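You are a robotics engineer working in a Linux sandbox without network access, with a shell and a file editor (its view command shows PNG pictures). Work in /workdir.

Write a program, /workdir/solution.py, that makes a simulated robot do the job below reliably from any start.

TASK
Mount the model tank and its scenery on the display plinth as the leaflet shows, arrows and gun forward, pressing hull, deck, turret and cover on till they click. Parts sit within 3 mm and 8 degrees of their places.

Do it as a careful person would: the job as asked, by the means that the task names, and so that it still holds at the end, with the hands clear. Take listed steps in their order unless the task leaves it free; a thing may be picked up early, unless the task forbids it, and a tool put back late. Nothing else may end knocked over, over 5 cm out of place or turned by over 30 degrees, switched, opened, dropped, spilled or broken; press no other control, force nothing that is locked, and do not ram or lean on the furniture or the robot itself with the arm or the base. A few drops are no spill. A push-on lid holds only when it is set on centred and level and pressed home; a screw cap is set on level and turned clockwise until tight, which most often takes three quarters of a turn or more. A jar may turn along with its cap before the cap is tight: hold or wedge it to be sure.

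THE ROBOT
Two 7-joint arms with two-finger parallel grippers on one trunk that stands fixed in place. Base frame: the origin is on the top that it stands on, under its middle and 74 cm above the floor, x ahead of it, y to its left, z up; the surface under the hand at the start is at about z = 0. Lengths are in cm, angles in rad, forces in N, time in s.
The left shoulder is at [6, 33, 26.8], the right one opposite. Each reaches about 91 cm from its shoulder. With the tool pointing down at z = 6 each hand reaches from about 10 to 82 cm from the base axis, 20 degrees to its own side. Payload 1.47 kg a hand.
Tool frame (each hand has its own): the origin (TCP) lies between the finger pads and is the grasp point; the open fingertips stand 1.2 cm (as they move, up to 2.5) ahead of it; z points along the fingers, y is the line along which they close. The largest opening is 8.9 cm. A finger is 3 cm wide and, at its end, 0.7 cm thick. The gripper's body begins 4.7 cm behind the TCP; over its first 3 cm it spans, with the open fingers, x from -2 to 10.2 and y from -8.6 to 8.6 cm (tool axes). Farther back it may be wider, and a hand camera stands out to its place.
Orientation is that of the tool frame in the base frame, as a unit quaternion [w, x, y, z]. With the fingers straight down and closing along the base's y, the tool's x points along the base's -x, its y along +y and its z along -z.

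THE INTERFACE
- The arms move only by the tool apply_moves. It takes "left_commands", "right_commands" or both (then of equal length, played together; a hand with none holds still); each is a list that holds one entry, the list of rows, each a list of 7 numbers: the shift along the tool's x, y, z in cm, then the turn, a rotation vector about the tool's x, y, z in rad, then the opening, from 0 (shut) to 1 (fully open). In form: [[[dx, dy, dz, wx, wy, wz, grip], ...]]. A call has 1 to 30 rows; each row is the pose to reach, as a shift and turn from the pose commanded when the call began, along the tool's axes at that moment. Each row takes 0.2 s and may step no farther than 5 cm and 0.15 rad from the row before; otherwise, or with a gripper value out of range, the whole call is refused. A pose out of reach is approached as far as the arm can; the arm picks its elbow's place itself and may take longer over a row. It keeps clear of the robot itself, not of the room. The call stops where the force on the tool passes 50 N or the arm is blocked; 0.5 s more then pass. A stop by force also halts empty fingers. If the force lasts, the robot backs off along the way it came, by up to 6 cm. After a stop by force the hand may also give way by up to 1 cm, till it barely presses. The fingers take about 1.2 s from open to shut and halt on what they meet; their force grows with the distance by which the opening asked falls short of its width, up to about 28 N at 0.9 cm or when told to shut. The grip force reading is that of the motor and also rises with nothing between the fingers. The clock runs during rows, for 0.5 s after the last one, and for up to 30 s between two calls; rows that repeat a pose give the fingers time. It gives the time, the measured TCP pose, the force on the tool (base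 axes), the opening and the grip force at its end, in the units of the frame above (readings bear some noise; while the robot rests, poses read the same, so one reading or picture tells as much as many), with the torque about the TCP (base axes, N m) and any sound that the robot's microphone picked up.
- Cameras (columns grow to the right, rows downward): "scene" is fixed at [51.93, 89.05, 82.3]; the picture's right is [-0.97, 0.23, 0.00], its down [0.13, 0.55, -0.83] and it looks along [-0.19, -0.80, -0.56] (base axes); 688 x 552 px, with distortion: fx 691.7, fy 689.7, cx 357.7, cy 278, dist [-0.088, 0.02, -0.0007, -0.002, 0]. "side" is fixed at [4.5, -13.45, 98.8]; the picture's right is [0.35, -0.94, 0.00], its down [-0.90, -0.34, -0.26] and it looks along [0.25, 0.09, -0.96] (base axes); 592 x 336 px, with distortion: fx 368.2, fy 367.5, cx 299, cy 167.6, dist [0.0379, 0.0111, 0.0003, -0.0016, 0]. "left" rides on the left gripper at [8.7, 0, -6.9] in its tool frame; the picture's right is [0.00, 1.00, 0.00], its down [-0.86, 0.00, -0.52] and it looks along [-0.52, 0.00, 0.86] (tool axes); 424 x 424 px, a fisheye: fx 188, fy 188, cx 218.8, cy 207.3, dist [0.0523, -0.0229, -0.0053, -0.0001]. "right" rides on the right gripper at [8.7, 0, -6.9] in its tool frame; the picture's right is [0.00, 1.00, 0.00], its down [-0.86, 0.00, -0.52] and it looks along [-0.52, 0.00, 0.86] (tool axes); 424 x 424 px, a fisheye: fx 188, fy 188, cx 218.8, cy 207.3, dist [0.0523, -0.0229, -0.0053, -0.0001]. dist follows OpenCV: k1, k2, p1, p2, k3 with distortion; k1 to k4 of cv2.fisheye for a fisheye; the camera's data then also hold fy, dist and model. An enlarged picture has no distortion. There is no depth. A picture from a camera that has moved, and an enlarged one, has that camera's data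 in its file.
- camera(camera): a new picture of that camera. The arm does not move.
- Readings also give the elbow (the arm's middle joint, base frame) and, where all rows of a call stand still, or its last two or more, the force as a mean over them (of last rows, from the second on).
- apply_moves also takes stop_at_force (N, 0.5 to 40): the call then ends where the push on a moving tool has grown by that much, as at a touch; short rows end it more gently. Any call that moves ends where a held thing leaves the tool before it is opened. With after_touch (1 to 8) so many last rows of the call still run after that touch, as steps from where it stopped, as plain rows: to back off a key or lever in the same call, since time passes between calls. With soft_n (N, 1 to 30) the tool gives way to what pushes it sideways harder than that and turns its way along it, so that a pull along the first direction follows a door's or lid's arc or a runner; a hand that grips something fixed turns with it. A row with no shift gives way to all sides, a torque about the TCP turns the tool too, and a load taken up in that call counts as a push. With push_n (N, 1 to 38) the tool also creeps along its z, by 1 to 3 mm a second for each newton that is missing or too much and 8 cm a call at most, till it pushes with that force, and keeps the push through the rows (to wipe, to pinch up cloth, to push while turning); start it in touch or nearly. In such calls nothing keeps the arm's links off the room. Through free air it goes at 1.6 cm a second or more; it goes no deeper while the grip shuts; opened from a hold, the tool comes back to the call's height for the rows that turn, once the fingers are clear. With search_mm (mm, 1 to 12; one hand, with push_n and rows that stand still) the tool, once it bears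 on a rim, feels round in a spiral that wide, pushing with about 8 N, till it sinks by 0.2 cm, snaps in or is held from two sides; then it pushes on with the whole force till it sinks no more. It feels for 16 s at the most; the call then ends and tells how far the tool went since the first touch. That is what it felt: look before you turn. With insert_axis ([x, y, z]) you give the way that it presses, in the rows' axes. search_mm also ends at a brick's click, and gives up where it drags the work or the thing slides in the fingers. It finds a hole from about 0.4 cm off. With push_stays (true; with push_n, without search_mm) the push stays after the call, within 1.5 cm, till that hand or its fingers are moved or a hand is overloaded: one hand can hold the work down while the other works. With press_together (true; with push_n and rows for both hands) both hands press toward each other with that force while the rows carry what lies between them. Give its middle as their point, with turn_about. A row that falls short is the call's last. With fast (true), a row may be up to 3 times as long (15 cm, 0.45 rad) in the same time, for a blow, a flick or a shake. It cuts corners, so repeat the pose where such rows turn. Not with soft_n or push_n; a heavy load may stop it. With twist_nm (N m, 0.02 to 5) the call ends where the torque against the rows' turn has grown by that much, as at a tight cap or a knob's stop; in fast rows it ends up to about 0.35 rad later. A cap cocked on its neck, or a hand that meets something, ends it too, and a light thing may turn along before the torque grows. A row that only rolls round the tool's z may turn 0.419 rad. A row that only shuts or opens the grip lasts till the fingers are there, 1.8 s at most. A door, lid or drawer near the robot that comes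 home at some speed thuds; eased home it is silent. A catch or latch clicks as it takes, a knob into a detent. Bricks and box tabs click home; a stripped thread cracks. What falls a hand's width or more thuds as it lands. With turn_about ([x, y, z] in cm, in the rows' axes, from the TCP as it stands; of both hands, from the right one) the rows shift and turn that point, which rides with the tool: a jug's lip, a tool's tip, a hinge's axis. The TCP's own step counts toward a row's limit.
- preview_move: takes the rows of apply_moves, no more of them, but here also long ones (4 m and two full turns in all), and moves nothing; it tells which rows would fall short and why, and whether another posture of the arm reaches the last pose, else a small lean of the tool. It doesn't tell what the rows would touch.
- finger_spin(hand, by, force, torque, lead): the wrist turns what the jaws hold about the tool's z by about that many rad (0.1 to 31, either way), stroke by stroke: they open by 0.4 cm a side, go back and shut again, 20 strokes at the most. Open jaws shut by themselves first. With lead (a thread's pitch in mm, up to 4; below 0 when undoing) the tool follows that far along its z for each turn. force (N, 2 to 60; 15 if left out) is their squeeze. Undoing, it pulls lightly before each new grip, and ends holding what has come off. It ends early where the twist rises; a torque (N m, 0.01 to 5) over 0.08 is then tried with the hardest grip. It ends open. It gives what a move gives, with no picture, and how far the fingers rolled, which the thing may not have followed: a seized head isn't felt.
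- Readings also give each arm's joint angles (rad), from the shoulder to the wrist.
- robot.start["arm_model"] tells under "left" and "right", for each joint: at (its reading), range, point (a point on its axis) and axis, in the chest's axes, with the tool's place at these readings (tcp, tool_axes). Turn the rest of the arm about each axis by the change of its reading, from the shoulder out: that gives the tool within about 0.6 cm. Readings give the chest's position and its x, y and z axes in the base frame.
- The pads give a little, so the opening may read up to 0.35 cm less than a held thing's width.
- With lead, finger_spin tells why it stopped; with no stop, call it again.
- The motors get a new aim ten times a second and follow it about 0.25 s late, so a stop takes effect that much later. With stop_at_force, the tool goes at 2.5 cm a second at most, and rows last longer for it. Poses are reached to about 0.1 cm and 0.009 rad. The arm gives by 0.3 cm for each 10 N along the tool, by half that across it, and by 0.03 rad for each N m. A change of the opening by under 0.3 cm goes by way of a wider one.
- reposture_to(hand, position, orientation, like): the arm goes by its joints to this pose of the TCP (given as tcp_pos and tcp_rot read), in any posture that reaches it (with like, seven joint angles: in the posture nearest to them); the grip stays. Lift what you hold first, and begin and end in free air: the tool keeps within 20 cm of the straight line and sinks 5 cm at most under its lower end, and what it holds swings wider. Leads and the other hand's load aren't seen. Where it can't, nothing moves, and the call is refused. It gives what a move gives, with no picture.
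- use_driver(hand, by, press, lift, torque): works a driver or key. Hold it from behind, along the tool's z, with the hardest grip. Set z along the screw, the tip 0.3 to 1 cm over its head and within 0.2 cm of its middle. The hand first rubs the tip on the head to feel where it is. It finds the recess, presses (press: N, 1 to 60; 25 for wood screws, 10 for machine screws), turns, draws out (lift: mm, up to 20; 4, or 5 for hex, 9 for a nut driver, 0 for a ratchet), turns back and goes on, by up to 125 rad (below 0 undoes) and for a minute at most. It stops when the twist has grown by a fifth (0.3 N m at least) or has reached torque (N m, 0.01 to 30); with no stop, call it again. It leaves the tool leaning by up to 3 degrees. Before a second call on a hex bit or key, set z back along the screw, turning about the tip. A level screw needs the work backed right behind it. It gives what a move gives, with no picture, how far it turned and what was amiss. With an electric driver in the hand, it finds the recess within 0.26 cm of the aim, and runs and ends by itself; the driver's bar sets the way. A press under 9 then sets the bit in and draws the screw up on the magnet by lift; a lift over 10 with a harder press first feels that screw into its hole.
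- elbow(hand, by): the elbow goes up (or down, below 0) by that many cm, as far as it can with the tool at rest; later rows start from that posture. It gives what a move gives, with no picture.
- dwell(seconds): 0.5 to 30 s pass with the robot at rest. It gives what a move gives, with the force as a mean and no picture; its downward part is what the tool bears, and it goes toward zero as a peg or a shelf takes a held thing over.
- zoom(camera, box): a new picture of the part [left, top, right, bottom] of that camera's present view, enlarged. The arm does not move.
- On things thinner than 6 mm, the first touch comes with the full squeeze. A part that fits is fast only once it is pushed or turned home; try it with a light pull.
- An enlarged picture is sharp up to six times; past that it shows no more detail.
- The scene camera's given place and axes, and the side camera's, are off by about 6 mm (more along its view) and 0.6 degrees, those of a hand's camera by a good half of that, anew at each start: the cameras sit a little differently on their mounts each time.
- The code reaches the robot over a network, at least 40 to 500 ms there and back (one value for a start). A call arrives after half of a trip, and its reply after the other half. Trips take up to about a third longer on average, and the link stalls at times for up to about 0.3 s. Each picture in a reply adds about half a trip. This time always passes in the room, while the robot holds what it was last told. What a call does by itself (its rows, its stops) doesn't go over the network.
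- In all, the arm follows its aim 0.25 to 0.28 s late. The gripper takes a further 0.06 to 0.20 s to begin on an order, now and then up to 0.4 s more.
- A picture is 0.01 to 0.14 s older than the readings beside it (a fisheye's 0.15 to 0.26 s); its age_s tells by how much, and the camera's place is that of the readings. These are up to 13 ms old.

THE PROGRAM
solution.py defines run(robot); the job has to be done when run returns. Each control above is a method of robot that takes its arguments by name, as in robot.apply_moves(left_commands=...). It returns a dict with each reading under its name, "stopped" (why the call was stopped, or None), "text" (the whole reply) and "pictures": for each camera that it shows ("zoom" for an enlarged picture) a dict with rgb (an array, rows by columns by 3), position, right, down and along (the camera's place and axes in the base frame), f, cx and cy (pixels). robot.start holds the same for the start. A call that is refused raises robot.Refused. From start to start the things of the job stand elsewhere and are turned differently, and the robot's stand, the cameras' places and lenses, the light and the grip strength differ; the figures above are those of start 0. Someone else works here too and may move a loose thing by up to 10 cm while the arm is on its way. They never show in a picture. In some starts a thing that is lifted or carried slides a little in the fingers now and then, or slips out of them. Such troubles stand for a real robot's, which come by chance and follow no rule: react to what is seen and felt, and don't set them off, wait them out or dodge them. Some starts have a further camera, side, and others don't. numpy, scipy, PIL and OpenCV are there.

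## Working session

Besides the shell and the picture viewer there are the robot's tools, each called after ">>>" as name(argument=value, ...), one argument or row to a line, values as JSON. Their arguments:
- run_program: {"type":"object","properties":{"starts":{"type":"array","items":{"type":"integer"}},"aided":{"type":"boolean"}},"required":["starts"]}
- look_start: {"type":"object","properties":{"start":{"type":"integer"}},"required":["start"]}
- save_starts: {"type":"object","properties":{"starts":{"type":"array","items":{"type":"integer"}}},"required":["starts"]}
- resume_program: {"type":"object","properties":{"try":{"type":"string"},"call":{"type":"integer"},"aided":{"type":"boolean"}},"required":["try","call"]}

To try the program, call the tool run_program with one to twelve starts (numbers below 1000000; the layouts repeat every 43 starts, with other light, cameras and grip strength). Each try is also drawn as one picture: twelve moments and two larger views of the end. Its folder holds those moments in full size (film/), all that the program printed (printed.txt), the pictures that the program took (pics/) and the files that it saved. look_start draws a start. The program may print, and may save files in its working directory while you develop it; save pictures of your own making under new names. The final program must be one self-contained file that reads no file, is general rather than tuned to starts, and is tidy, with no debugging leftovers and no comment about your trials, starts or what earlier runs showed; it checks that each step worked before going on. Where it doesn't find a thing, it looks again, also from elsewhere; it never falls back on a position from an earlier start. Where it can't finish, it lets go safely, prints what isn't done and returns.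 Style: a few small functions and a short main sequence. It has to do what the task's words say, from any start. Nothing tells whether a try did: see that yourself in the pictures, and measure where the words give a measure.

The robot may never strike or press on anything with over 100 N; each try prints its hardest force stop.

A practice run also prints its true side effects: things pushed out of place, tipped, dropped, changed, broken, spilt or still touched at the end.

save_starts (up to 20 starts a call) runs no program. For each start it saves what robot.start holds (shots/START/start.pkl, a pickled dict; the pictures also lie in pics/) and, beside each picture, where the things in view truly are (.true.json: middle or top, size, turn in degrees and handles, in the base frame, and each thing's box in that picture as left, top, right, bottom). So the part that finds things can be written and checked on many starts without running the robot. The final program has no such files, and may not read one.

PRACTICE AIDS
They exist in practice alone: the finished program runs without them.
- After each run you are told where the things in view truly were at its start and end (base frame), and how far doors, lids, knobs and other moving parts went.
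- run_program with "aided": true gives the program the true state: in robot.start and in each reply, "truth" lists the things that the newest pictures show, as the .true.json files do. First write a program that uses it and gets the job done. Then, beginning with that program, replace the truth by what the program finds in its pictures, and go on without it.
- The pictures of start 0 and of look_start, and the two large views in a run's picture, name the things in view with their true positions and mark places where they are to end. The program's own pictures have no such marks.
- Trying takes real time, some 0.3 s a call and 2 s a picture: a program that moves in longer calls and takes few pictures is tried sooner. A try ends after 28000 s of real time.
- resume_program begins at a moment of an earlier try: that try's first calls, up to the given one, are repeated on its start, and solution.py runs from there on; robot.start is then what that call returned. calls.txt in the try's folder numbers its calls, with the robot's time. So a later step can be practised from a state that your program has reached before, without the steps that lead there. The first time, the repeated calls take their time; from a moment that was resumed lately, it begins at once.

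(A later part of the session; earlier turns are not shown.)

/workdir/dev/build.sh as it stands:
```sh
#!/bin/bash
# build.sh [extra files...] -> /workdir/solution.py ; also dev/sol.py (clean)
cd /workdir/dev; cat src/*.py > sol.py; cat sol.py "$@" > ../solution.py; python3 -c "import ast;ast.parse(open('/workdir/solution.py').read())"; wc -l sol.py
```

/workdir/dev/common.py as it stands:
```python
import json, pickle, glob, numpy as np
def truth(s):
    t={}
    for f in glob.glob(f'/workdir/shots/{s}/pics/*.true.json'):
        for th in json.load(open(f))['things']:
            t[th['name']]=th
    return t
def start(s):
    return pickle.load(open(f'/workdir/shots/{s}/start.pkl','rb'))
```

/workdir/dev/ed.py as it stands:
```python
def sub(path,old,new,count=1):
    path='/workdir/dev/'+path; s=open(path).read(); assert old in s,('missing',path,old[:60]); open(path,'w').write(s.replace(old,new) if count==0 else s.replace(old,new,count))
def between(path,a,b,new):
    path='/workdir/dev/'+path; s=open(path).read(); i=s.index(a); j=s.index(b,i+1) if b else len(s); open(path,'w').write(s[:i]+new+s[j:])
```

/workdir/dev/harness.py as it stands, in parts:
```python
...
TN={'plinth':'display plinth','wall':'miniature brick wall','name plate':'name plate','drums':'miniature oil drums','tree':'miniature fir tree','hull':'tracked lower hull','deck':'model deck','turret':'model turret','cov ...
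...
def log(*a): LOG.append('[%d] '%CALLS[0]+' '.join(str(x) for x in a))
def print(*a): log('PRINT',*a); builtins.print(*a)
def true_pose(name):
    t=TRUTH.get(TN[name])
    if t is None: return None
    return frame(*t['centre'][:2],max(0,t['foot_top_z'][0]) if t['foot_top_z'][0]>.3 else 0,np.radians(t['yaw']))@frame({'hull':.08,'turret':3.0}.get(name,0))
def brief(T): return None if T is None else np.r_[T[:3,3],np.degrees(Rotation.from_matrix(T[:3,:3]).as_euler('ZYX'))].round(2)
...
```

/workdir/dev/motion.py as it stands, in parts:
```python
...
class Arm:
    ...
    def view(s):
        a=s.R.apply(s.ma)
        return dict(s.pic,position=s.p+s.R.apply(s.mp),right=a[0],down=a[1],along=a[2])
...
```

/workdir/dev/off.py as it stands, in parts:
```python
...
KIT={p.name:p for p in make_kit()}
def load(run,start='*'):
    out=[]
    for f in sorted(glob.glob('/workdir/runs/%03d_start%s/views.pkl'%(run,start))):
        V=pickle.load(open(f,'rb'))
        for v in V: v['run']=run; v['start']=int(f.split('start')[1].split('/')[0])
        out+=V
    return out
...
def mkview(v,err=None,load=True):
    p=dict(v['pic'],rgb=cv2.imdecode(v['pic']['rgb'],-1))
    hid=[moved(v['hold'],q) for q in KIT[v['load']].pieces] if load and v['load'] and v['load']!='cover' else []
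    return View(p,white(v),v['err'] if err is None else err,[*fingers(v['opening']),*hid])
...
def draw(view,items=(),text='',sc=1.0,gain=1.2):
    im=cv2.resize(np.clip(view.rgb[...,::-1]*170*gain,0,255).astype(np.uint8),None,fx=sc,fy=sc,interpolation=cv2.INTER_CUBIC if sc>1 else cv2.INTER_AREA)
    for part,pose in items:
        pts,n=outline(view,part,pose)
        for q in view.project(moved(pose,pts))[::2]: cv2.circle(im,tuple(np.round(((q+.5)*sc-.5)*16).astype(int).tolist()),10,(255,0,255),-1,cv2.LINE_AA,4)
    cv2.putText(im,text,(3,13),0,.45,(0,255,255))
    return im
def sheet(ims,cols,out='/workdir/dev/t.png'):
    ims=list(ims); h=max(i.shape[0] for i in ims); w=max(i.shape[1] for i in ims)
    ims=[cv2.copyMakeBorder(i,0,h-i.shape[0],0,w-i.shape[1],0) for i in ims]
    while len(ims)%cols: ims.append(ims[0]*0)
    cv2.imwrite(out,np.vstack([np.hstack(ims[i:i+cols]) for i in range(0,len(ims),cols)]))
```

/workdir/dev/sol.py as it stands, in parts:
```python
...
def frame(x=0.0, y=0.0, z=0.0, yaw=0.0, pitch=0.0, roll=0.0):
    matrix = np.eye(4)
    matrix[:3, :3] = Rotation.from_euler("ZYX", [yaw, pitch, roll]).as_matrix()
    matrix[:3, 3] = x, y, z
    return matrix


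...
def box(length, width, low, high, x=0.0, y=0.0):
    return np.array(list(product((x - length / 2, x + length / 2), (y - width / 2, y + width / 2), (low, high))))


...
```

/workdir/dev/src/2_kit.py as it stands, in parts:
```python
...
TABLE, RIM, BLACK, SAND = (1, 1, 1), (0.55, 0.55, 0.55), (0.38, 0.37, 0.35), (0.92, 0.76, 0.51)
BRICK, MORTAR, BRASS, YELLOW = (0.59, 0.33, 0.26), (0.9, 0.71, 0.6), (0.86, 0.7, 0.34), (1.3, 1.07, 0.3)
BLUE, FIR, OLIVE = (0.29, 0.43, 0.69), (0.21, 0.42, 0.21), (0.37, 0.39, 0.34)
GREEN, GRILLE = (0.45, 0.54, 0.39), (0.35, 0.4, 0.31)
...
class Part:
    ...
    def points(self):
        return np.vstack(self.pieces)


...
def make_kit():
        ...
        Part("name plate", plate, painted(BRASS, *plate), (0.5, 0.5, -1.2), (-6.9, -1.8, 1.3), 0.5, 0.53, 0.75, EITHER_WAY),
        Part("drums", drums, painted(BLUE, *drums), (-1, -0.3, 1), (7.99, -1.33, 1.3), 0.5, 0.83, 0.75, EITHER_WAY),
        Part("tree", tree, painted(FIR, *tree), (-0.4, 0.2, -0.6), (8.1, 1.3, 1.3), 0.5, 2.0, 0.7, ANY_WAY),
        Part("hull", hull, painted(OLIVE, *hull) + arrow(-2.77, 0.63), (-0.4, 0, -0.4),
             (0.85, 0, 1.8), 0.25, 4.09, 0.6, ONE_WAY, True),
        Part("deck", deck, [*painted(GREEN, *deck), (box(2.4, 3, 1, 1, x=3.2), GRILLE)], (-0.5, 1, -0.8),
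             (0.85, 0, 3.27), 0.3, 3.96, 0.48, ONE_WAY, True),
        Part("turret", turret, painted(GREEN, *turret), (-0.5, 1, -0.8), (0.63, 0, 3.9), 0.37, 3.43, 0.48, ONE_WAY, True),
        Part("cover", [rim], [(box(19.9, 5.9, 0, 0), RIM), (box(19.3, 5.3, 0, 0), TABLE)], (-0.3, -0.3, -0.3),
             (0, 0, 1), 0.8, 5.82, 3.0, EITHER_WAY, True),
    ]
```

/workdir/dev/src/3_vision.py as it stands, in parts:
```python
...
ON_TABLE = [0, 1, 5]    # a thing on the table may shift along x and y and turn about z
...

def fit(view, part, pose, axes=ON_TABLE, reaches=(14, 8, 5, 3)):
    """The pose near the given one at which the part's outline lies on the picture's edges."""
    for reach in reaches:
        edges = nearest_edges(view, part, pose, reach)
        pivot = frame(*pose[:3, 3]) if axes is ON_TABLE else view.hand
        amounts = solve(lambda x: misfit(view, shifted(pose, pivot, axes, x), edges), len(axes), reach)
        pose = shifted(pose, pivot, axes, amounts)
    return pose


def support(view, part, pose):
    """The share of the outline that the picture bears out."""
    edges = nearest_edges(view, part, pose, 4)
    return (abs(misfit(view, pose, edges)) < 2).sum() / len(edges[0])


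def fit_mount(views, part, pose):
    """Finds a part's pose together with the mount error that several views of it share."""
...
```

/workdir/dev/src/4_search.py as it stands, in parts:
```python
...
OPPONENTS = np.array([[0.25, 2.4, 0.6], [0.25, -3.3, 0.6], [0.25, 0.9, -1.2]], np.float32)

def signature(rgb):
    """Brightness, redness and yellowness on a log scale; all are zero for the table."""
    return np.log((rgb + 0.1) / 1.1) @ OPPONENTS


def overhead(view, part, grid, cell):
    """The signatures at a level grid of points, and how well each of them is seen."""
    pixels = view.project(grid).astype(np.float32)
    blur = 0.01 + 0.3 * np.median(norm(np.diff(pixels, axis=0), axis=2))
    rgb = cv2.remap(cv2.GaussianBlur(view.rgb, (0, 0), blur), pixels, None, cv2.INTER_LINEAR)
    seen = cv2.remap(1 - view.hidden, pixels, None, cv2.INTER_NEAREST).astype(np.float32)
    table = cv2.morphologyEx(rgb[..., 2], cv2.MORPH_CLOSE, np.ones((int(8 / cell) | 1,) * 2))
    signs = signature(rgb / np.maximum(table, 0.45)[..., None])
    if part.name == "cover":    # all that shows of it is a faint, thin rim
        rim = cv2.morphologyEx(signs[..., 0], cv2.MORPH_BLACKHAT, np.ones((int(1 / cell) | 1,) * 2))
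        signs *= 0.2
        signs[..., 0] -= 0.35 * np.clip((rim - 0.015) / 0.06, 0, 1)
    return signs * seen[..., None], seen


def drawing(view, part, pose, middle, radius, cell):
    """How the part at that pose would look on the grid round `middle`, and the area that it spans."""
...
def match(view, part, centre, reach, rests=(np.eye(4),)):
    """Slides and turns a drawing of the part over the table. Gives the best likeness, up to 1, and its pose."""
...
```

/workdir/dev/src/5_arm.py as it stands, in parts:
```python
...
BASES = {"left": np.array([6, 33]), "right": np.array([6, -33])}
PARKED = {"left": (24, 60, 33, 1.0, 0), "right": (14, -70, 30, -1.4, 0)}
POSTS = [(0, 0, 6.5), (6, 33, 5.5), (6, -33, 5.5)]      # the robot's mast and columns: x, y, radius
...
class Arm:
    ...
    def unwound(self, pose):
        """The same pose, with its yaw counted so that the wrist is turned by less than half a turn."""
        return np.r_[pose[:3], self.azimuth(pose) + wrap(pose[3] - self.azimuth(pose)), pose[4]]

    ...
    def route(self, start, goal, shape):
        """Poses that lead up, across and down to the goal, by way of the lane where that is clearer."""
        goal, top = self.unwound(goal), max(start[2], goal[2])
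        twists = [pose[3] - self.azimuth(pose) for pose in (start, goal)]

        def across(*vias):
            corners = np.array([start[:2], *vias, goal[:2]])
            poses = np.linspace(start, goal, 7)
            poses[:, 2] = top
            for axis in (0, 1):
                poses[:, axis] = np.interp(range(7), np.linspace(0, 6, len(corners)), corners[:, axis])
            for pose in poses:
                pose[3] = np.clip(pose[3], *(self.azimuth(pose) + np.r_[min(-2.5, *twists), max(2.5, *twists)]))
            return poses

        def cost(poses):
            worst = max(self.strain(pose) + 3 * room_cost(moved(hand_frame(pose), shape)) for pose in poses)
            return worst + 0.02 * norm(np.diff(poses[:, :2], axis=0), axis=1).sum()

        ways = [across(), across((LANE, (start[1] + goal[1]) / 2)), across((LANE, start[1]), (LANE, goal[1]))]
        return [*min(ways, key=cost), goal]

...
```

```bash
cd /workdir/dev; head -c 600 ../runs/029_start19/log.txt; echo; head -c 400 ../runs/029_start42/log.txt; cat ../runs/029_start19/calls.txt | cut -c1-200; ls ../runs/029_start19/film; grep -h "" ../runs/029_start{15,14,12}/log.txt | cut -c1-200
```

```text
[2]    left [25.01 56.92 32.4 ] F [-1.1, 0.5, -1.5] w 8.89 stopped in row 8 (left hand): the force on the tool passed its limit a  
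[2] CRASH Traceback (most recent call last):
  File "solution.py", line 768, in run
    try: _run(Spy(robot))
         ~~~~^^^^^^^^^^^^
  File "solution.py", line 813, in _run
    job=Job(robot); arm=job.right; job.use(arm)
                                   ~~~~~~~^^^^^
  File "solution.py", line 563, in use
    other.travel(PARKED[other.side])
    ~~~~~~~~~~~~^^^^^^^^^^^^^^^^^^^^
  File "solution.py", line 517, in travel
    raise Setback(f"the {self.side} arm w
[2]    left [25.29 56.9  32.55] F [-0.1, -0.7, 0.6] w 8.89 stopped in row 9 (left hand): the force on the tool passed its limit a  
[2] CRASH Traceback (most recent call last):
  File "solution.py", line 768, in run
    try: _run(Spy(robot))
         ~~~~^^^^^^^^^^^^
  File "solution.py", line 813, in _run
    job=Job(robot); arm=job.right; job.use(arm)
                                   ~~~~~~~^^1 6.6 s apply_moves
2 8.9 s apply_moves
00_0s.png
01_0s.png
02_0s.png
03_7s.png
04_7s.png
05_7s.png
06_7s.png
07_7s.png
08_7s.png
09_9s.png
10_9s.png
11_9s.png
[22] END real 30 cpu 0 pics 14
[22] END real 37 cpu 0 pics 14
[22] END real 30 cpu 0 pics 14
```

View /workdir/runs/029_start19/film.png

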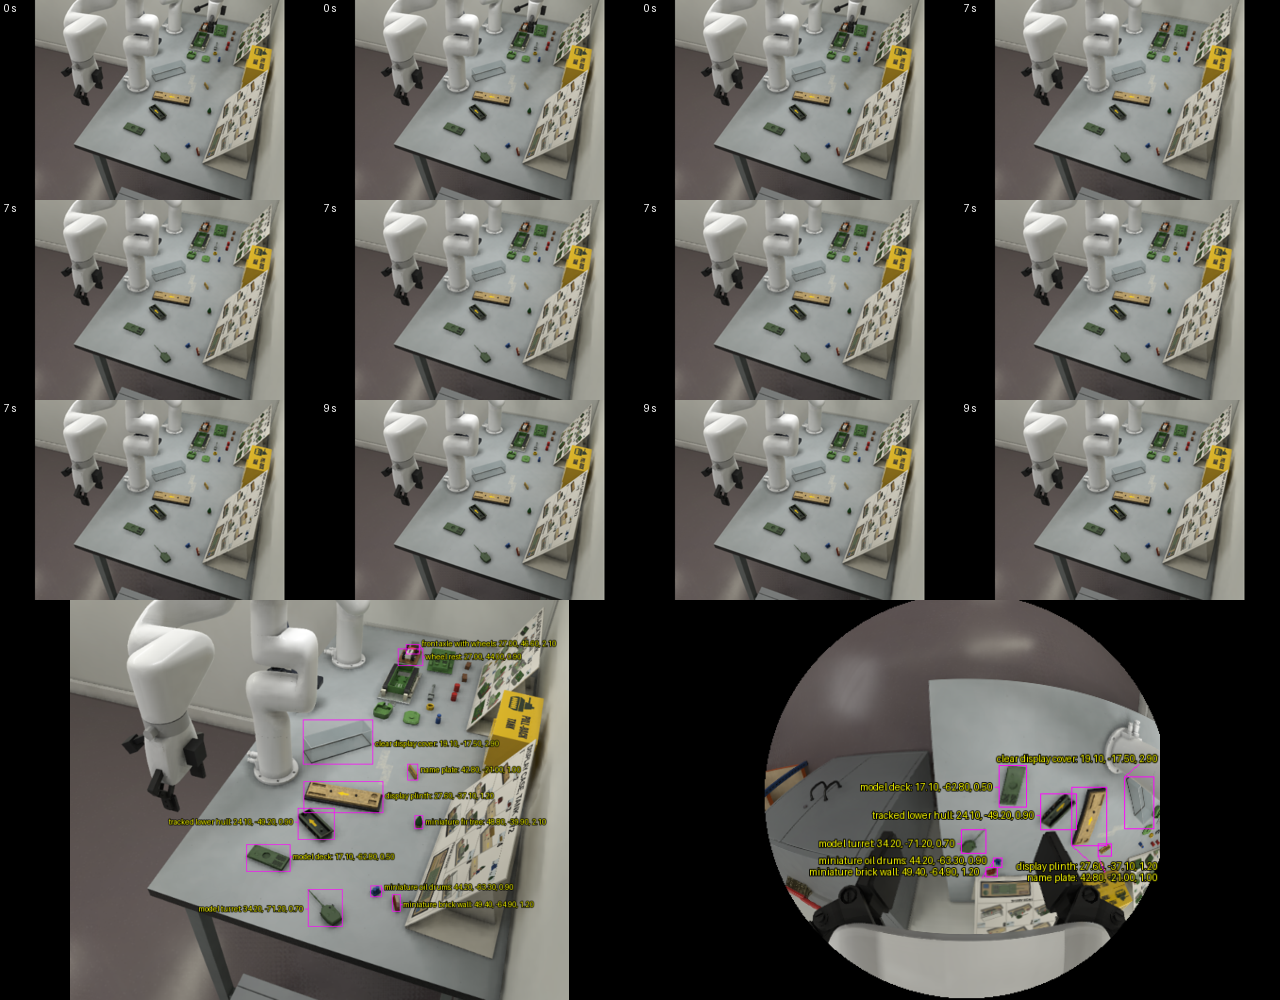

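```bash
cd /workdir/dev; python3 - <<'E'
from common import *
import collections
R=collections.defaultdict(list)
for s in range(43):
    t=truth(s); st=start(s); c=t['toy tank carton']['centre']
    R[round(c[0]),round(c[1]/10)*10].append((s,st))
for k in sorted(R):
    print(k,[s for s,_ in R[k]])
    for s,st in R[k][:2]: print('   ',s,'L',np.round(st['left_tcp_pos']),np.round(st['pictures']['left']['position']),np.round(st['left_elbow']),'R',np.round(st['right_tcp_pos']),np.round(st['right_elbow']))
E
```

```text
(57, 30) [24]
    24 L [39.  4. 29.] [30.  5. 36.] [ 6. 32. 56.] R [ 47. -34.  29.] [  6. -45.  54.]
(62, 20) [30, 41]
    30 L [46. -7. 22.] [37. -7. 29.] [17. 24. 53.] R [ 34. -43.  34.] [ -2. -21.  53.]
    41 L [46.  4. 26.] [38.  4. 32.] [12. 29. 55.] R [ 43. -47.  30.] [  6. -26.  56.]
(62, 30) [3, 13, 39]
    3 L [38.  9. 34.] [30.  9. 41.] [ 5. 36. 57.] R [ 38. -27.  31.] [  4. -52.  50.]
    13 L [36. 16. 34.] [27. 16. 41.] [ 3. 43. 55.] R [ 44. -14.  27.] [  9. -39.  56.]
(67, -10) [19, 42]
    19 L [39. -5. 29.] [30. -5. 36.] [11. 28. 56.] R [  7. -73.  30.] [  5. -30.  56.]
    42 L [46. -5. 25.] [37. -5. 32.] [16. 25. 54.] R [  7. -73.  28.] [  5. -30.  56.]
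(67, 0) [15, 27]
    15 L [39. -4. 33.] [30. -4. 40.] [11. 28. 56.] R [  7. -73.  29.] [  6. -30.  57.]
    27 L [46. -2. 34.] [38. -2. 41.] [15. 27. 55.] R [  7. -73.  31.] [  5. -30.  56.]
(67, 10) [12, 17, 21, 35]
    12 L [46. -1. 33.] [38. -1. 40.] [14. 27. 55.] R [ 37. -38.  32.] [ -1. -20.  53.]
    17 L [39. -6. 30.] [30. -6. 37.] [12. 27. 56.] R [ 40. -50.  28.] [  5. -25.  56.]
(67, 20) [14, 18, 23, 25, 38]
    14 L [46. -8. 28.] [37. -8. 35.] [17. 24. 53.] R [ 37. -53.  35.] [  4. -26.  56.]
    18 L [46.  0. 32.] [37.  0. 39.] [14. 28. 55.] R [ 45. -43.  32.] [  7. -24.  55.]
(67, 30) [0, 1, 2, 4, 5, 6, 7, 8, 9, 10, 11, 16, 20, 22, 26, 28, 29, 31, 32, 33, 34, 36, 37, 40]
    0 L [39.  6. 32.] [30.  6. 38.] [ 5. 33. 56.] R [ 41. -34.  26.] [  1. -20.  53.]
    1 L [46. -1. 32.] [38. -1. 39.] [14. 28. 55.] R [ 45. -46.  27.] [  8. -25.  55.]
```

```bash
cd /workdir/dev; python3 - <<'E'
from ed import *
sub('src/4_search.py','''        signs *= 0.2
        signs[..., 0] -= 0.35 * np.clip((rim - 0.015) / 0.06, 0, 1)
''','''        signs = np.dstack([-0.35 * np.clip((rim - 0.012) / 0.04, 0, 1), 0.3 * norm(signs, axis=2), 0 * rim])
''')
sub('src/2_kit.py','[(box(19.9, 5.9, 0, 0), RIM), (box(19.3, 5.3, 0, 0), TABLE)]','[(box(20.1, 6.1, 0, 0), RIM), (box(19, 5, 0, 0), TABLE)]')
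sub('src/5_arm.py','(24, 60, 33, 1.0, 0)','(24, 44, 50, 0, 0)')
sub('src/5_arm.py','goal, top = self.unwound(goal), max(start[2], goal[2])','goal, level = self.unwound(goal), min(max(start[2], goal[2]), 24)')
sub('src/5_arm.py','poses[:, 2] = top','poses[:, 2] = np.maximum(poses[:, 2], level)')
E
./build.sh harness.py stub.py
cat > a1.py <<'E'
from off import *
import time,collections
from multiprocessing import Pool
V=load(29)+load(28,6)
G=collections.defaultdict(list)
for v in V:
    if v['tag']=='survey' or '_survey' in v['stack']: G[v['start']].append(v)
names=sys.argv[1:] or list(KIT)
def one(st):
    cv2.setNumThreads(1); S=G[st]; out=[]
    for n in names:
        p=KIT[n]; t=true_pose(S[-1],n); good=[];bad=[]
        for v in S:
            w=mkview(v,np.zeros(6)); s,P=match(w,p,(28,w.nominal[1,3]-10),30)
            d=brief(inv(t)@P)
            (good if norm(d[:2])<2 else bad).append((s,P,d))
        g=max(good,key=lambda x:x[0]) if good else None; b=max(bad,key=lambda x:x[0]) if bad else None
        def who(P):
            th=min(S[-1]['truth'].values(),key=lambda t:norm(t['centre'][:2]-P[:2,3])); return th['name'][-6:] if norm(th['centre'][:2]-P[:2,3])<6 else '%d,%d'%tuple(P[:2,3])
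        out.append('%s %s/%s'%(n[-5:],g and '%.2f(%d)'%(g[0],g[2][3]),b and '%.2f(%s)'%(b[0],who(b[1])) if b and b[0]>(g[0] if g else 0)-.25 else ''))
    return '%d %s'%(st,' '.join(out))
with Pool(2) as P: print('\n'.join(P.map(one,list(G))))
E
time python3 a1.py
```

```text
690 sol.py
10 linth 0.92(1)/ wall 0.85(177)/0.66(k wall) plate 0.87(3)/0.62(36,-1) drums 0.94(-171)/ tree 0.96(-162)/ hull 0.93(0)/0.78(l deck) deck 0.96(2)/0.74(turret) urret 0.95(3)/ cover 0.78(-1)/0.57(50,-69)
12 linth 0.94(-1)/ wall 0.84(-178)/ plate 0.89(180)/ drums 0.94(0)/ tree 0.96(-21)/ hull 0.93(0)/0.74(57,-20) deck 0.98(0)/0.75(turret) urret 0.94(2)/0.78(l deck) cover 0.62(-3)/0.53(58,-66)
14 linth 0.92(-1)/ wall 0.87(179)/ plate 0.87(178)/0.65(41,43) drums 0.93(-1)/0.82(figure) tree 0.87(-164)/ hull 0.94(-3)/0.80(l deck) deck 0.98(0)/0.80(r hull) urret 0.96(-1)/0.78(turret) cover 0.81(1)/
15 linth 0.93(1)/ wall 0.73(-174)/0.61(48,37) plate 0.93(1)/ drums 0.94(-178)/0.81(figure) tree 0.90(-147)/0.71(36,47) hull 0.93(1)/ deck 0.97(1)/0.78(turret) urret 0.95(-1)/0.77(turret) cover 0.71(178)/0.51(57,-78)
21 linth 0.89(3)/ wall 0.89(169)/ plate 0.89(-176)/ drums 0.92(-70)/0.84(figure) tree 0.93(-100)/ hull 0.93(3)/0.81(l deck) deck 0.97(-4)/0.75(turret) urret 0.96(2)/0.79(l deck) cover 0.81(179)/
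24 linth 0.91(1)/ wall 0.93(179)/ plate 0.88(179)/ drums 0.91(-2)/ tree 0.94(-7)/ hull 0.88(2)/0.83(l deck) deck 0.95(2)/0.74(t roof) urret 0.94(2)/0.82(l deck) cover 0.57(3)/0.57(22,-69)
26 linth 0.93(0)/ wall 0.85(-1)/ plate 0.78(-10)/0.57(30,-21) drums 0.91(-178)/ tree 0.95(-123)/ hull 0.93(-2)/0.83(l deck) deck 0.97(-1)/0.73(turret) urret 0.95(-3)/0.75(l deck) cover 0.59(-177)/0.57(57,-69)
30 linth 0.87(3)/0.71(plinth) wall 0.84(-179)/ plate 0.90(179)/ drums 0.89(-175)/0.86(figure) tree 0.94(-106)/ hull 0.94(2)/0.73(54,-7) deck 0.97(1)/0.74(turret) urret 0.95(3)/0.78(l deck) cover 0.62(-177)/0.59(32,-89)
35 linth 0.91(3)/ wall 0.84(176)/ plate 0.83(5)/0.62(41,33) drums 0.94(175)/0.84(figure) tree 0.87(66)/ hull 0.92(-3)/0.72(58,-17) deck 0.97(-2)/0.75(turret) urret 0.94(-2)/0.78(l deck) cover 0.67(-178)/0.55(58,-66)
7 linth 0.93(-2)/ wall 0.83(174)/0.61(26,-66) plate 0.91(1)/ drums 0.94(175)/ tree 0.92(159)/ hull 0.92(0)/0.72(58,4) deck 0.97(-2)/0.75(turret) urret 0.94(3)/0.76(l deck) cover 0.65(-3)/0.59(40,-69)
6 linth 0.94(0)/ wall None/0.64( plate) plate 0.85(-178)/ drums 0.93(4)/ tree 0.90(-67)/ hull 0.94(0)/0.81(l deck) deck 0.97(1)/ urret 0.94(5)/0.82(l deck) cover 0.75(-178)/0.59(41,-71)
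real	4m25.714s
user	7m36.169s
sys	0m1.419s
```

```bash
cd /workdir/dev; python3 - <<'E'
from ed import *
between('src/4_search.py','def match(',None,'''def matches(view, part, centre, reach, rests):
    """Slides and turns drawings of the part over the table. Yields likeness (up to 1) and pose, best first."""
    size = norm(part.points, axis=1).max() + 1.5
    cell, turns = (0.25, 48) if reach[0] > 10 else (size / 60, 72)
    radius, middle = int(size / cell), np.r_[centre[:2], part.points[:, 2].mean()]
    xs, ys = (np.arange(-int(r / cell) - radius, int(r / cell) + radius + 1) * cell for r in reach)
    signs, seen = overhead(view, part, middle + np.stack(np.meshgrid(xs, ys, 0), -1)[:, :, 0], cell)
    weights = np.dstack([0.3 + 0.7 * seen, (signs ** 2).sum(2)])
    poses = [frame(*middle[:2], 0, yaw) @ rest for rest in rests for yaw in np.arange(turns) * 2 * pi / turns]
    likeness = []
    for pose in poses:
        drawn, area = drawing(view, part, pose, middle, radius, cell)
        likeness.append(2 * cv2.matchTemplate(signs, drawn, cv2.TM_CCORR)
                        / cv2.matchTemplate(weights, np.dstack([(drawn ** 2).sum(2), area]), cv2.TM_CCORR))
    likeness = np.array(likeness)
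    while True:
        k, j, i = np.unravel_index(likeness.argmax(), likeness.shape)
        yield likeness[k, j, i], frame(xs[i + radius], ys[j + radius]) @ poses[k]
        likeness[:, max(0, j - radius):j + radius, max(0, i - radius):i + radius] = 0


''')
E
./build.sh harness.py stub.py
cat > a2.py <<'E'
from off import *
import time,collections
from multiprocessing import Pool
V=[v for v in load(29) if v['tag'] in KIT]+[v for v in load(28)+load(27) if v['stack'][-1] in('_find','_measure') and not v['load']]
V=[v for v in V if v['truth'][TN[v['tag']]]['tilt']<5]
CR={'deck':['hull','turret'],'hull':['deck'],'turret':['deck','tree'],'name plate':['wall'],'plinth':['cover','name plate']}
def one(i):
    cv2.setNumThreads(1); v=V[i]; n=v['tag']; t=true_pose(v,n); w=mkview(v); t0=time.time()
    s,P=next(matches(w,KIT[n],t[:2,3]+.4,(2,2),[np.eye(4)])); dt=time.time()-t0
    d=brief(inv(t)@P); a=d[3] if n in('plinth','hull','deck','turret') else 0 if n=='tree' else (d[3]+90)%180-90
    out=[((n,v['stack'][-1]=='_measure'),(s,norm(d[:2]),abs(a),dt),v['start'])]
    for m in CR.get(n,[]):
        if i%2: out.append(((m+' on '+n,0),(next(matches(w,KIT[m],t[:2,3],(3,3),[np.eye(4)]))[0],0,0,0),v['start']))
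    return out
R=collections.defaultdict(list)
with Pool(2) as P:
    for o in P.map(one,range(len(V))):
        for k,x,s in o: R[k].append((*x,s))
for k in sorted(R): a=np.array(R[k]); print(k,len(a),'score',np.percentile(a[:,0],[0,50,100]).round(2),'worst',a[a[:,0].argmin(),4],'max',a[:,1:4].max(0).round(1))
E
time python3 a2.py
```

```text
691 sol.py
('cover', False) 17 score [0.65 0.75 0.87] worst 35.0 max [0.4 3.  0.5]
('cover', True) 7 score [0.5  0.63 0.77] worst 8.0 max [0.3 2.  0.4]
('cover on plinth', 0) 4 score [0.29 0.3  0.33] worst 7.0 max [0. 0. 0.]
('deck', False) 16 score [0.89 0.96 0.97] worst 8.0 max [0.9 2.  0.5]
('deck', True) 6 score [0.88 0.95 0.96] worst 8.0 max [0.7 2.  0.5]
('deck on hull', 0) 11 score [0.66 0.7  0.73] worst 6.0 max [0. 0. 0.]
('deck on turret', 0) 14 score [0.63 0.7  0.75] worst 21.0 max [0. 0. 0.]
('drums', False) 16 score [0.93 0.94 0.96] worst 26.0 max [0.6 2.  0.8]
('drums', True) 6 score [0.91 0.92 0.94] worst 6.0 max [0.2 3.  0.7]
('hull', False) 16 score [0.84 0.91 0.94] worst 24.0 max [0.6 3.  0.6]
('hull', True) 6 score [0.88 0.91 0.93] worst 6.0 max [0.2 2.  0.5]
('hull on deck', 0) 9 score [0.73 0.79 0.83] worst 8.0 max [0. 0. 0.]
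('name plate', False) 16 score [0.66 0.9  0.94] worst 7.0 max [0.6 2.  0.6]
('name plate', True) 6 score [0.81 0.88 0.89] worst 1.0 max [0.1 3.  0.6]
('name plate on plinth', 0) 4 score [0.45 0.48 0.54] worst 7.0 max [0. 0. 0.]
('plinth', False) 10 score [0.9  0.93 0.94] worst 24.0 max [0.4 2.  0.5]
('tree', False) 16 score [0.94 0.97 0.98] worst 14.0 max [0.4 0.  0.6]
('tree', True) 6 score [0.92 0.96 0.97] worst 6.0 max [0.2 0.  0.5]
('tree on turret', 0) 14 score [0.51 0.56 0.6 ] worst 21.0 max [0. 0. 0.]
('turret', False) 17 score [0.91 0.94 0.95] worst 35.0 max [0.8 3.  0.5]
('turret', True) 7 score [0.9  0.93 0.94] worst 3.0 max [  0.2 178.    0.4]
('turret on deck', 0) 9 score [0.73 0.78 0.8 ] worst 30.0 max [0. 0. 0.]
('wall', False) 19 score [0.   0.86 0.89] worst 2.0 max [ 2.4 39.   0.7]
('wall', True) 7 score [0.76 0.78 0.8 ] worst 3.0 max [0.1 3.  0.6]
('wall on name plate', 0) 11 score [0.41 0.44 0.57] worst 3.0 max [0. 0. 0.]
real	1m13.990s
user	2m21.739s
sys	0m0.387s
```

```bash
cd /workdir/dev; cat > a3.py <<'E'
from off import *
V=[v for v in load(29) if (v['tag'],v['start']) in (('name plate',7),('hull',24),('cover',35))]+[v for v in load(27) if v['stack'][-1] in('_find','_measure') and not v['load'] and (v['tag'],v['start']) in (('wall',2),('turret',3),('cover',8),('deck',8))]
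ims=[]
for v in V:
    n=v['tag']; t=true_pose(v,n); w=mkview(v)
    s,P=next(matches(w,KIT[n],t[:2,3]+.4,(2,2),[np.eye(4)]))
    ims.append(draw(w,[(KIT[n],P)] if s>0 else [],'%d %s %.2f %d'%(v['start'],n,s,brief(inv(t)@P)[3]),.7,1.1))
sheet(ims,5)
E
python3 a3.py
```

```text
(no output)
```

View /workdir/dev/t.png

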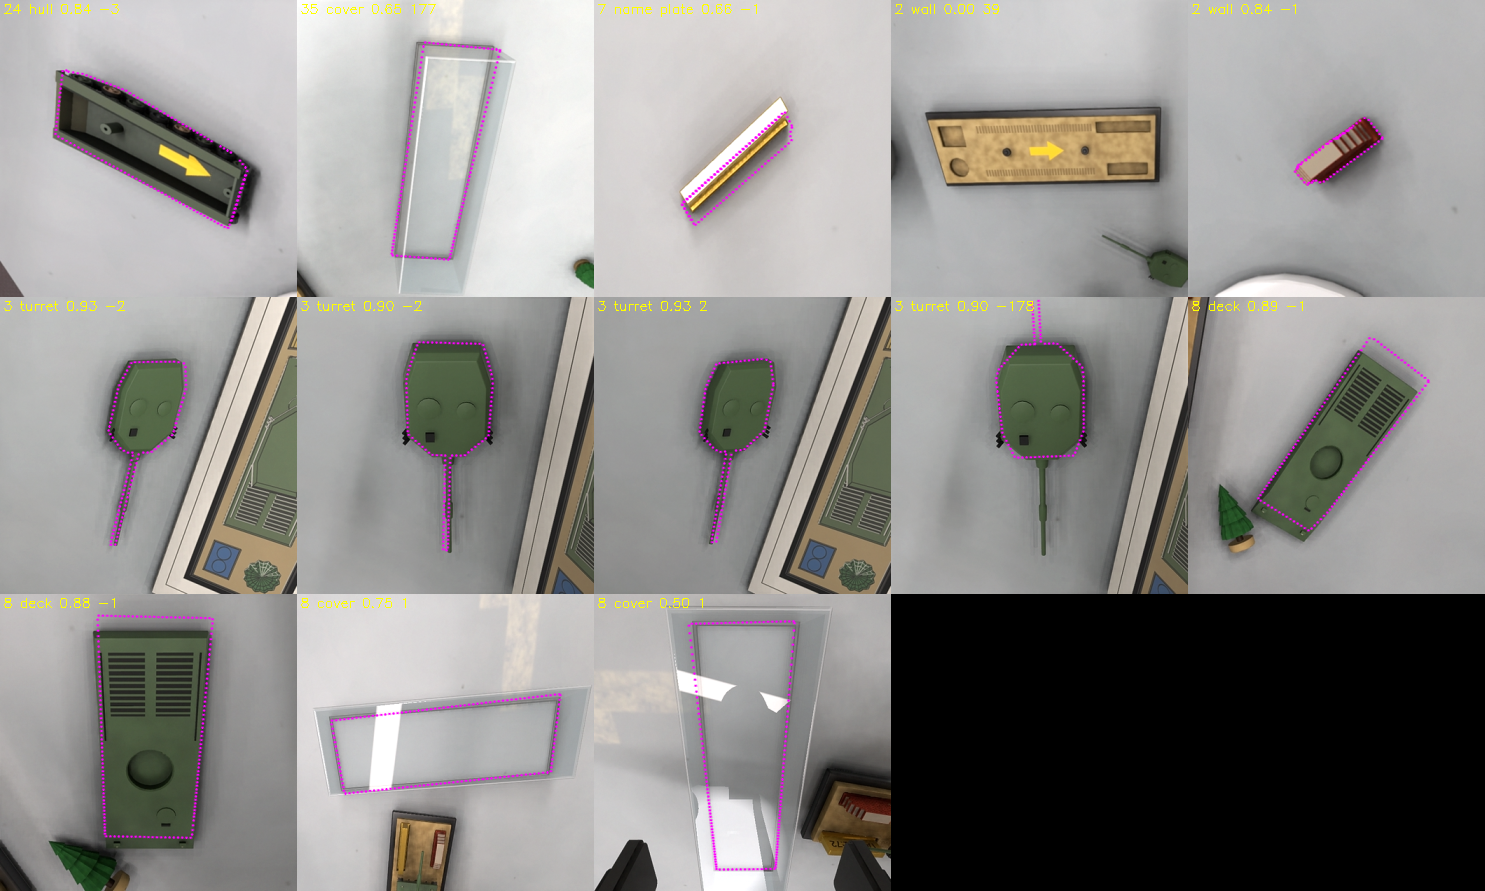

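```bash
cd /workdir/dev; python3 - <<'E'
from ed import *
between('src/4_search.py','def signature(','def overhead','''def signature(rgb):
    """Brightness, redness and yellowness on a log scale, with strong ones damped; all are zero for the table."""
    signs = np.log((rgb + 0.1) / 1.1) @ OPPONENTS
    return signs / np.sqrt(1 + 0.4 * (signs ** 2).sum(-1, keepdims=True))


''')
sub('src/4_search.py','''    return signs * seen''','''    else:                       # hues that the part does not have count less
        hues = signature(np.float32([colour for _, colour in part.paints]))
        kinship = (signs @ hues.T / norm(hues, axis=1)).max(2) / (norm(signs, axis=2) + 1e-6)
        signs *= np.clip(4 * kinship - 2.7, 0.55, 1)[..., None]
    return signs * seen''')
sub('src/2_kit.py','(0.37, 0.39, 0.34)','(0.33, 0.35, 0.3)')
sub('src/3_vision.py','''def fit(view, part, pose, axes=ON_TABLE, reaches=(14, 8, 5, 3)):
    """The pose near the given one at which the part's outline lies on the picture's edges."""
    for reach in reaches:
''','''def fit(view, part, pose, axes=ON_TABLE):
    """The pose near the given one at which the part's outline lies on the picture's edges."""
    pixels_per_cm = view.picture["f"] / norm(pose[:3, 3] - view.nominal[:3, 3])
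    for reach in np.geomspace(np.clip(0.3 * pixels_per_cm, 6, 16), 3, 4).round():
''')
E
./build.sh harness.py stub.py; python3 a2.py
cat > a3.py <<'E'
from off import *
V=[v for v in load(27)+load(28) if v['stack'][-1]=='_feel']
V=[v for v in V if v['truth'][TN[v['load']]]['foot_top_z'][0]>1 and (v['run'],v['start']) in ((27,1),(27,3),(27,8),(28,8),(28,9))]
V.sort(key=lambda v:list(KIT).index(v['load']))
ims=[]
for v in V:
    n=v['load']; w=mkview(v,load=False); p=KIT[n]; P=w.hand@v['hold']; t=v['truth'][TN[n]]
    ims.append(draw(w,[(p,P)],'%d %s %.2f'%(v['start'],n,t['foot_top_z'][0]-P[2,3]),.55,1.1))
sheet(ims,8)
E
python3 a3.py
```

```text
697 sol.py
('cover', False) 17 score [0.65 0.75 0.87] worst 35.0 max [0.4 3.  0.5]
('cover', True) 7 score [0.5  0.63 0.77] worst 8.0 max [0.3 2.  0.5]
('cover on plinth', 0) 4 score [0.3  0.31 0.35] worst 7.0 max [0. 0. 0.]
('deck', False) 16 score [0.92 0.97 0.98] worst 8.0 max [0.5 2.  0.6]
('deck', True) 6 score [0.91 0.96 0.97] worst 8.0 max [0.2 2.  0.6]
('deck on hull', 0) 11 score [0.74 0.77 0.8 ] worst 6.0 max [0. 0. 0.]
('deck on turret', 0) 14 score [0.63 0.69 0.75] worst 21.0 max [0. 0. 0.]
('drums', False) 16 score [0.95 0.96 0.97] worst 26.0 max [0.6 3.  0.8]
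('drums', True) 6 score [0.94 0.95 0.96] worst 6.0 max [0.2 3.  0.9]
('hull', False) 16 score [0.88 0.93 0.95] worst 24.0 max [0.7 3.  0.6]
('hull', True) 6 score [0.9  0.93 0.94] worst 6.0 max [0.2 2.  0.6]
('hull on deck', 0) 9 score [0.73 0.79 0.83] worst 3.0 max [0. 0. 0.]
('name plate', False) 16 score [0.64 0.93 0.95] worst 7.0 max [0.6 2.  0.7]
('name plate', True) 6 score [0.91 0.92 0.93] worst 1.0 max [0.1 2.  0.7]
('name plate on plinth', 0) 4 score [0.45 0.47 0.54] worst 7.0 max [0. 0. 0.]
('plinth', False) 10 score [0.91 0.93 0.95] worst 24.0 max [0.4 2.  0.5]
('tree', False) 16 score [0.94 0.98 0.99] worst 14.0 max [0.4 0.  0.7]
('tree', True) 6 score [0.92 0.97 0.98] worst 6.0 max [0.3 0.  0.7]
('tree on turret', 0) 14 score [0.56 0.59 0.65] worst 21.0 max [0. 0. 0.]
('turret', False) 17 score [0.94 0.96 0.97] worst 35.0 max [0.8 2.  0.5]
('turret', True) 7 score [0.93 0.96 0.97] worst 3.0 max [0.3 2.  0.5]
('turret on deck', 0) 9 score [0.76 0.79 0.8 ] worst 30.0 max [0. 0. 0.]
('wall', False) 19 score [0.   0.91 0.93] worst 2.0 max [ 2.4 39.   0.8]
('wall', True) 7 score [0.83 0.86 0.88] worst 3.0 max [0.1 2.  0.7]
('wall on name plate', 0) 11 score [0.38 0.41 0.57] worst 9.0 max [0. 0. 0.]
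```

View /workdir/dev/t.png

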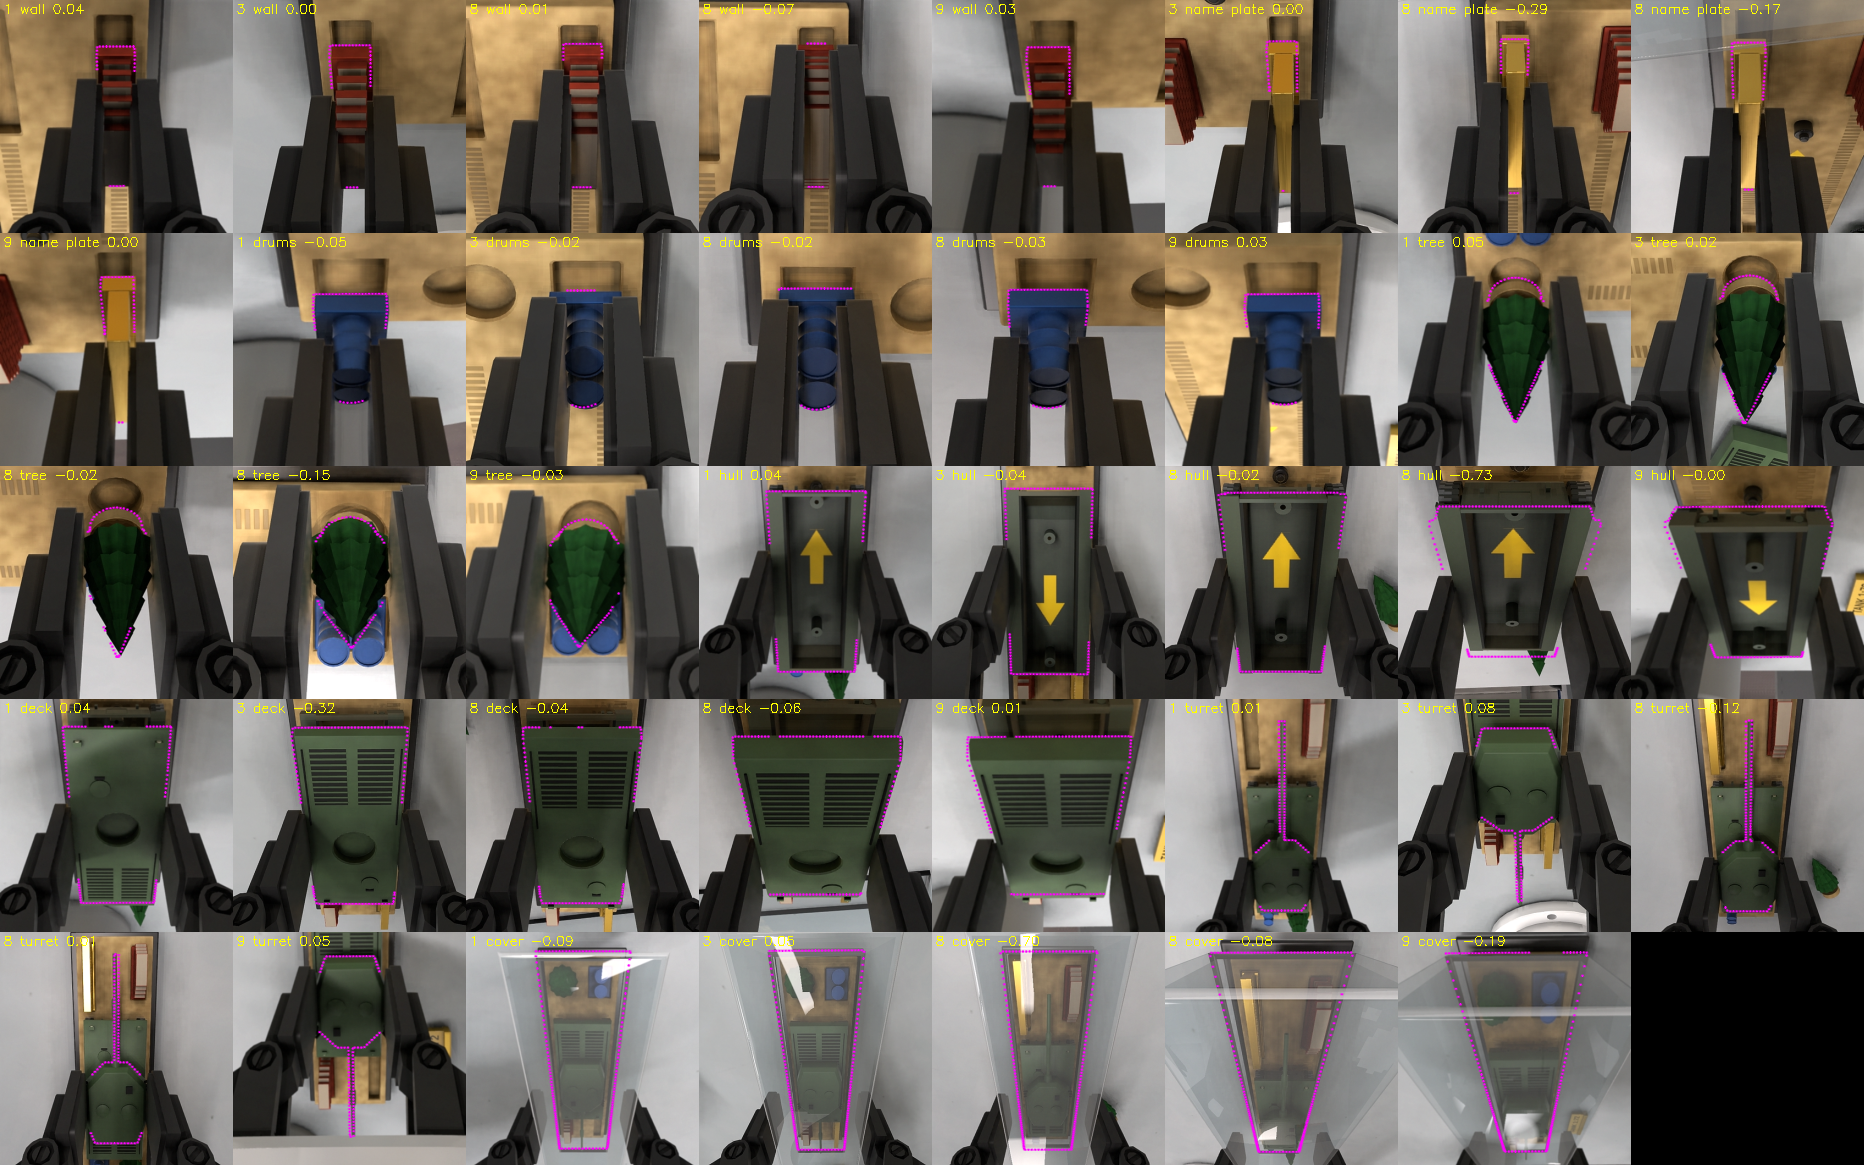

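```bash
cd /workdir/dev; grep -h "recover\|GAVE" ../runs/02[78]_start*/log.txt | cut -c1-150 | sort -k2 -u | head -20; grep -h "MOVED" ../runs/02[78]_start*/log.txt | grep -v plinth | cut -c1-150 | head -12; sed -n 1,16p ../runs/027_start2/log.txt | cut -c1-220
```

```text
[278] GAVE UP cover ('off', [-0.47, -0.66, 0.0, -1.0], 'tilt', 8)
[131] GAVE UP drums ('off', [-0.03, 0.05, 0.0, -179.0], 'tilt', 0)
[142] GAVE UP drums ('off', [-0.09, 0.05, 0.0, 180.0], 'tilt', 17)
[95] GAVE UP name plate ('off', [-0.12, -0.07, 0.0, 180.0], 'tilt', 7)
[189] GAVE UP tree ('off', [-2.89, 5.49, -1.3, -60.0], 'tilt', 99)
[88] GAVE UP wall ('off', [-0.03, 0.09, 0.0, 0.0], 'tilt', 0)
[309] recover cover ([19.3, 18.1, 2.9], 85.0, 0, [0.0, 5.8])
[145] recover cover ([30.8, 21.2, 2.9], -67.0, 0, [0.0, 5.8])
[121] recover deck ([37.5, -22.7, 0.5], -86.0, 0, [0.0, 1.0])
[85] recover drums ([37.1, -14.3, 0.9], -108.0, 0, [0.0, 1.8])
[109] recover hull ([22.8, -22.6, 0.9], 94.0, 0, [0.0, 1.8])
[73] recover name plate ([42.6, -13.5, 1.0], 53.0, 0, [0.0, 1.9])
[84] recover name plate ([46.3, -38.6, 0.4], -134.0, 96, [-0.1, 0.9])
[97] recover tree ([50.0, -14.1, 2.1], 50.0, 0, [0.0, 4.2])
[133] recover turret ([28.6, -11.7, 0.7], -30.0, 0, [0.0, 1.5])
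[269] recover turret ([44.1, -18.8, 0.7], 93.0, 0, [0.0, 1.5])
[24] recover wall ([10.5, -21.1, 1.2], 31.0, 0, [0.0, 2.3])
[40] recover wall ([31.4, -30.6, 1.2], 84.0, 0, [0.0, 2.3])
[130] MOVED miniature oil drums [8.5, -6.6, 2.9] -25.0 -> [8.4, -6.7, 2.2] -24.0 0
[277] MOVED clear display cover [15.6, -11.3, 5.0] 155.0 -> [15.7, -11.1, 4.7] 155.0 5
[278] MOVED clear display cover [15.7, -11.1, 4.7] 155.0 -> [15.9, -10.9, 4.6] 154.0 8
[87] MOVED miniature brick wall [12.4, -15.9, 3.2] 54.0 -> [12.4, -16.1, 2.5] 54.0 0
[94] MOVED name plate [26.1, 0.7, 2.8] 83.0 -> [26.2, 0.6, 2.5] 83.0 7
[141] MOVED miniature oil drums [24.9, -14.1, 3.0] 83.0 -> [25.0, -14.3, 2.4] 83.0 17
[188] MOVED miniature fir tree [27.2, -14.6, 4.1] -97.0 -> [28.3, -14.1, 3.5] -74.0 31
[189] MOVED miniature fir tree [28.3, -14.1, 3.5] -74.0 -> [33.3, -12.6, 0.8] -157.0 99
[287] MOVED name plate [26.2, 0.6, 2.5] 83.0 -> [26.2, 0.5, 2.3] 83.0 0
[289] MOVED miniature oil drums [24.9, -14.3, 2.4] 83.0 -> [24.9, -14.3, 2.2] 83.0 0
[66] MOVED miniature brick wall [29.7, -4.5, 8.5] -7.0 -> [29.7, -4.9, 2.6] -7.0 18
[88] MOVED miniature brick wall [29.7, -4.9, 2.6] -7.0 -> [29.9, -4.7, 2.5] -7.0 0
[8] ===== wall t 24.9
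[21] PRINT the views of the plinth do not agree
[24] recover wall ([10.5, -21.1, 1.2], 31.0, 0, [0.0, 2.3])
[24] ===== wall t 60.2
[41] calibrated right [-0.006  0.074  0.123 -0.004 -0.004  0.005] [  19.51   -0.56    0.   -179.58    0.      0.  ] ([19.4, -0.6, 1.2], -179.0, 0, [0.0, 2.4]) bias [[ 1.     0.002  0.002 -0.02 ]
 [-0.002  1.    -0.001 -0.045]
 [-0.002  0.001  1.    -0.006]
 [ 0.     0.     0.     1.   ]]
[45] plan left pick [ 10.5   -21.1     3.223   0.541   0.   ]
[59] calibrated left [-0.158  0.154  0.142  0.001  0.005  0.003] [  19.39   -0.52    0.   -179.54    0.      0.  ] ([19.4, -0.6, 1.2], -179.0, 0, [0.0, 2.4]) bias [[ 1.     0.002 -0.001  0.121]
 [-0.002  1.    -0.     0.079]
 [ 0.001  0.     1.    -0.035]
 [ 0.     0.     0.     1.   ]]
[62]    left [ 11.76 -18.48  10.02] F [1.0, -0.2, 0.1] w 8.88 None  ['SHORT']
[62] PRINT the left arm fell short
[65] recover wall ([10.5, -21.1, 1.2], 31.0, 0, [0.0, 2.3])
```

```bash
cd /workdir/dev; sed -n 17,30p ../runs/027_start2/log.txt | cut -c1-200; cat > a3.py <<'E'
from off import *
V=[v for v in load(27,2) if v['stack'][-1]=='calibrate'][:6]
err=np.zeros(6); W=[mkview(v,err) for v in V]; p=KIT['plinth']
P=fit_mount(W,p,true_pose(V[0],'plinth')); print(err,brief(P),[round(support(w,p,P),2) for w in W])
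sheet([draw(w,[(p,P)],'',.6,1.) for w in W],6)
E
python3 a3.py
```

```text
[65] ===== wall t 164.5
[66]    left [ 11.86 -18.62  11.64] F [-0.6, -0.2, 0.3] w 8.88 None  ['SHORT']
[66] PRINT the left arm fell short
[69] recover wall ([10.5, -21.1, 1.2], 31.0, 0, [0.0, 2.3])
[69] ===== name plate t 169.1
[70]    left [ 11.87 -18.6   11.61] F [0.2, -0.6, 0.1] w 8.88 None  ['SHORT']
[70] PRINT the left arm fell short
[73] recover name plate ([42.6, -13.5, 1.0], 53.0, 0, [0.0, 1.9])
[73] ===== name plate t 173.6
[74]    left [ 11.87 -18.6   11.61] F [-0.1, 0.3, 0.9] w 8.88 None  ['SHORT']
[74] PRINT the left arm fell short
[77] recover name plate ([42.6, -13.5, 1.0], 53.0, 0, [0.0, 1.9])
[77] ===== name plate t 178.1
[78]    left [ 11.87 -18.6   11.61] F [-0.1, 0.1, -0.2] w 8.88 None  ['SHORT']
[-0.04   0.162  0.15  -0.    -0.003  0.004] [  19.505   -0.553    0.    -179.495    0.       0.   ] [np.float64(0.61), np.float64(0.58), np.float64(0.87), np.float64(0.91), np.float64(0.8), np.float64(0.8)]
```

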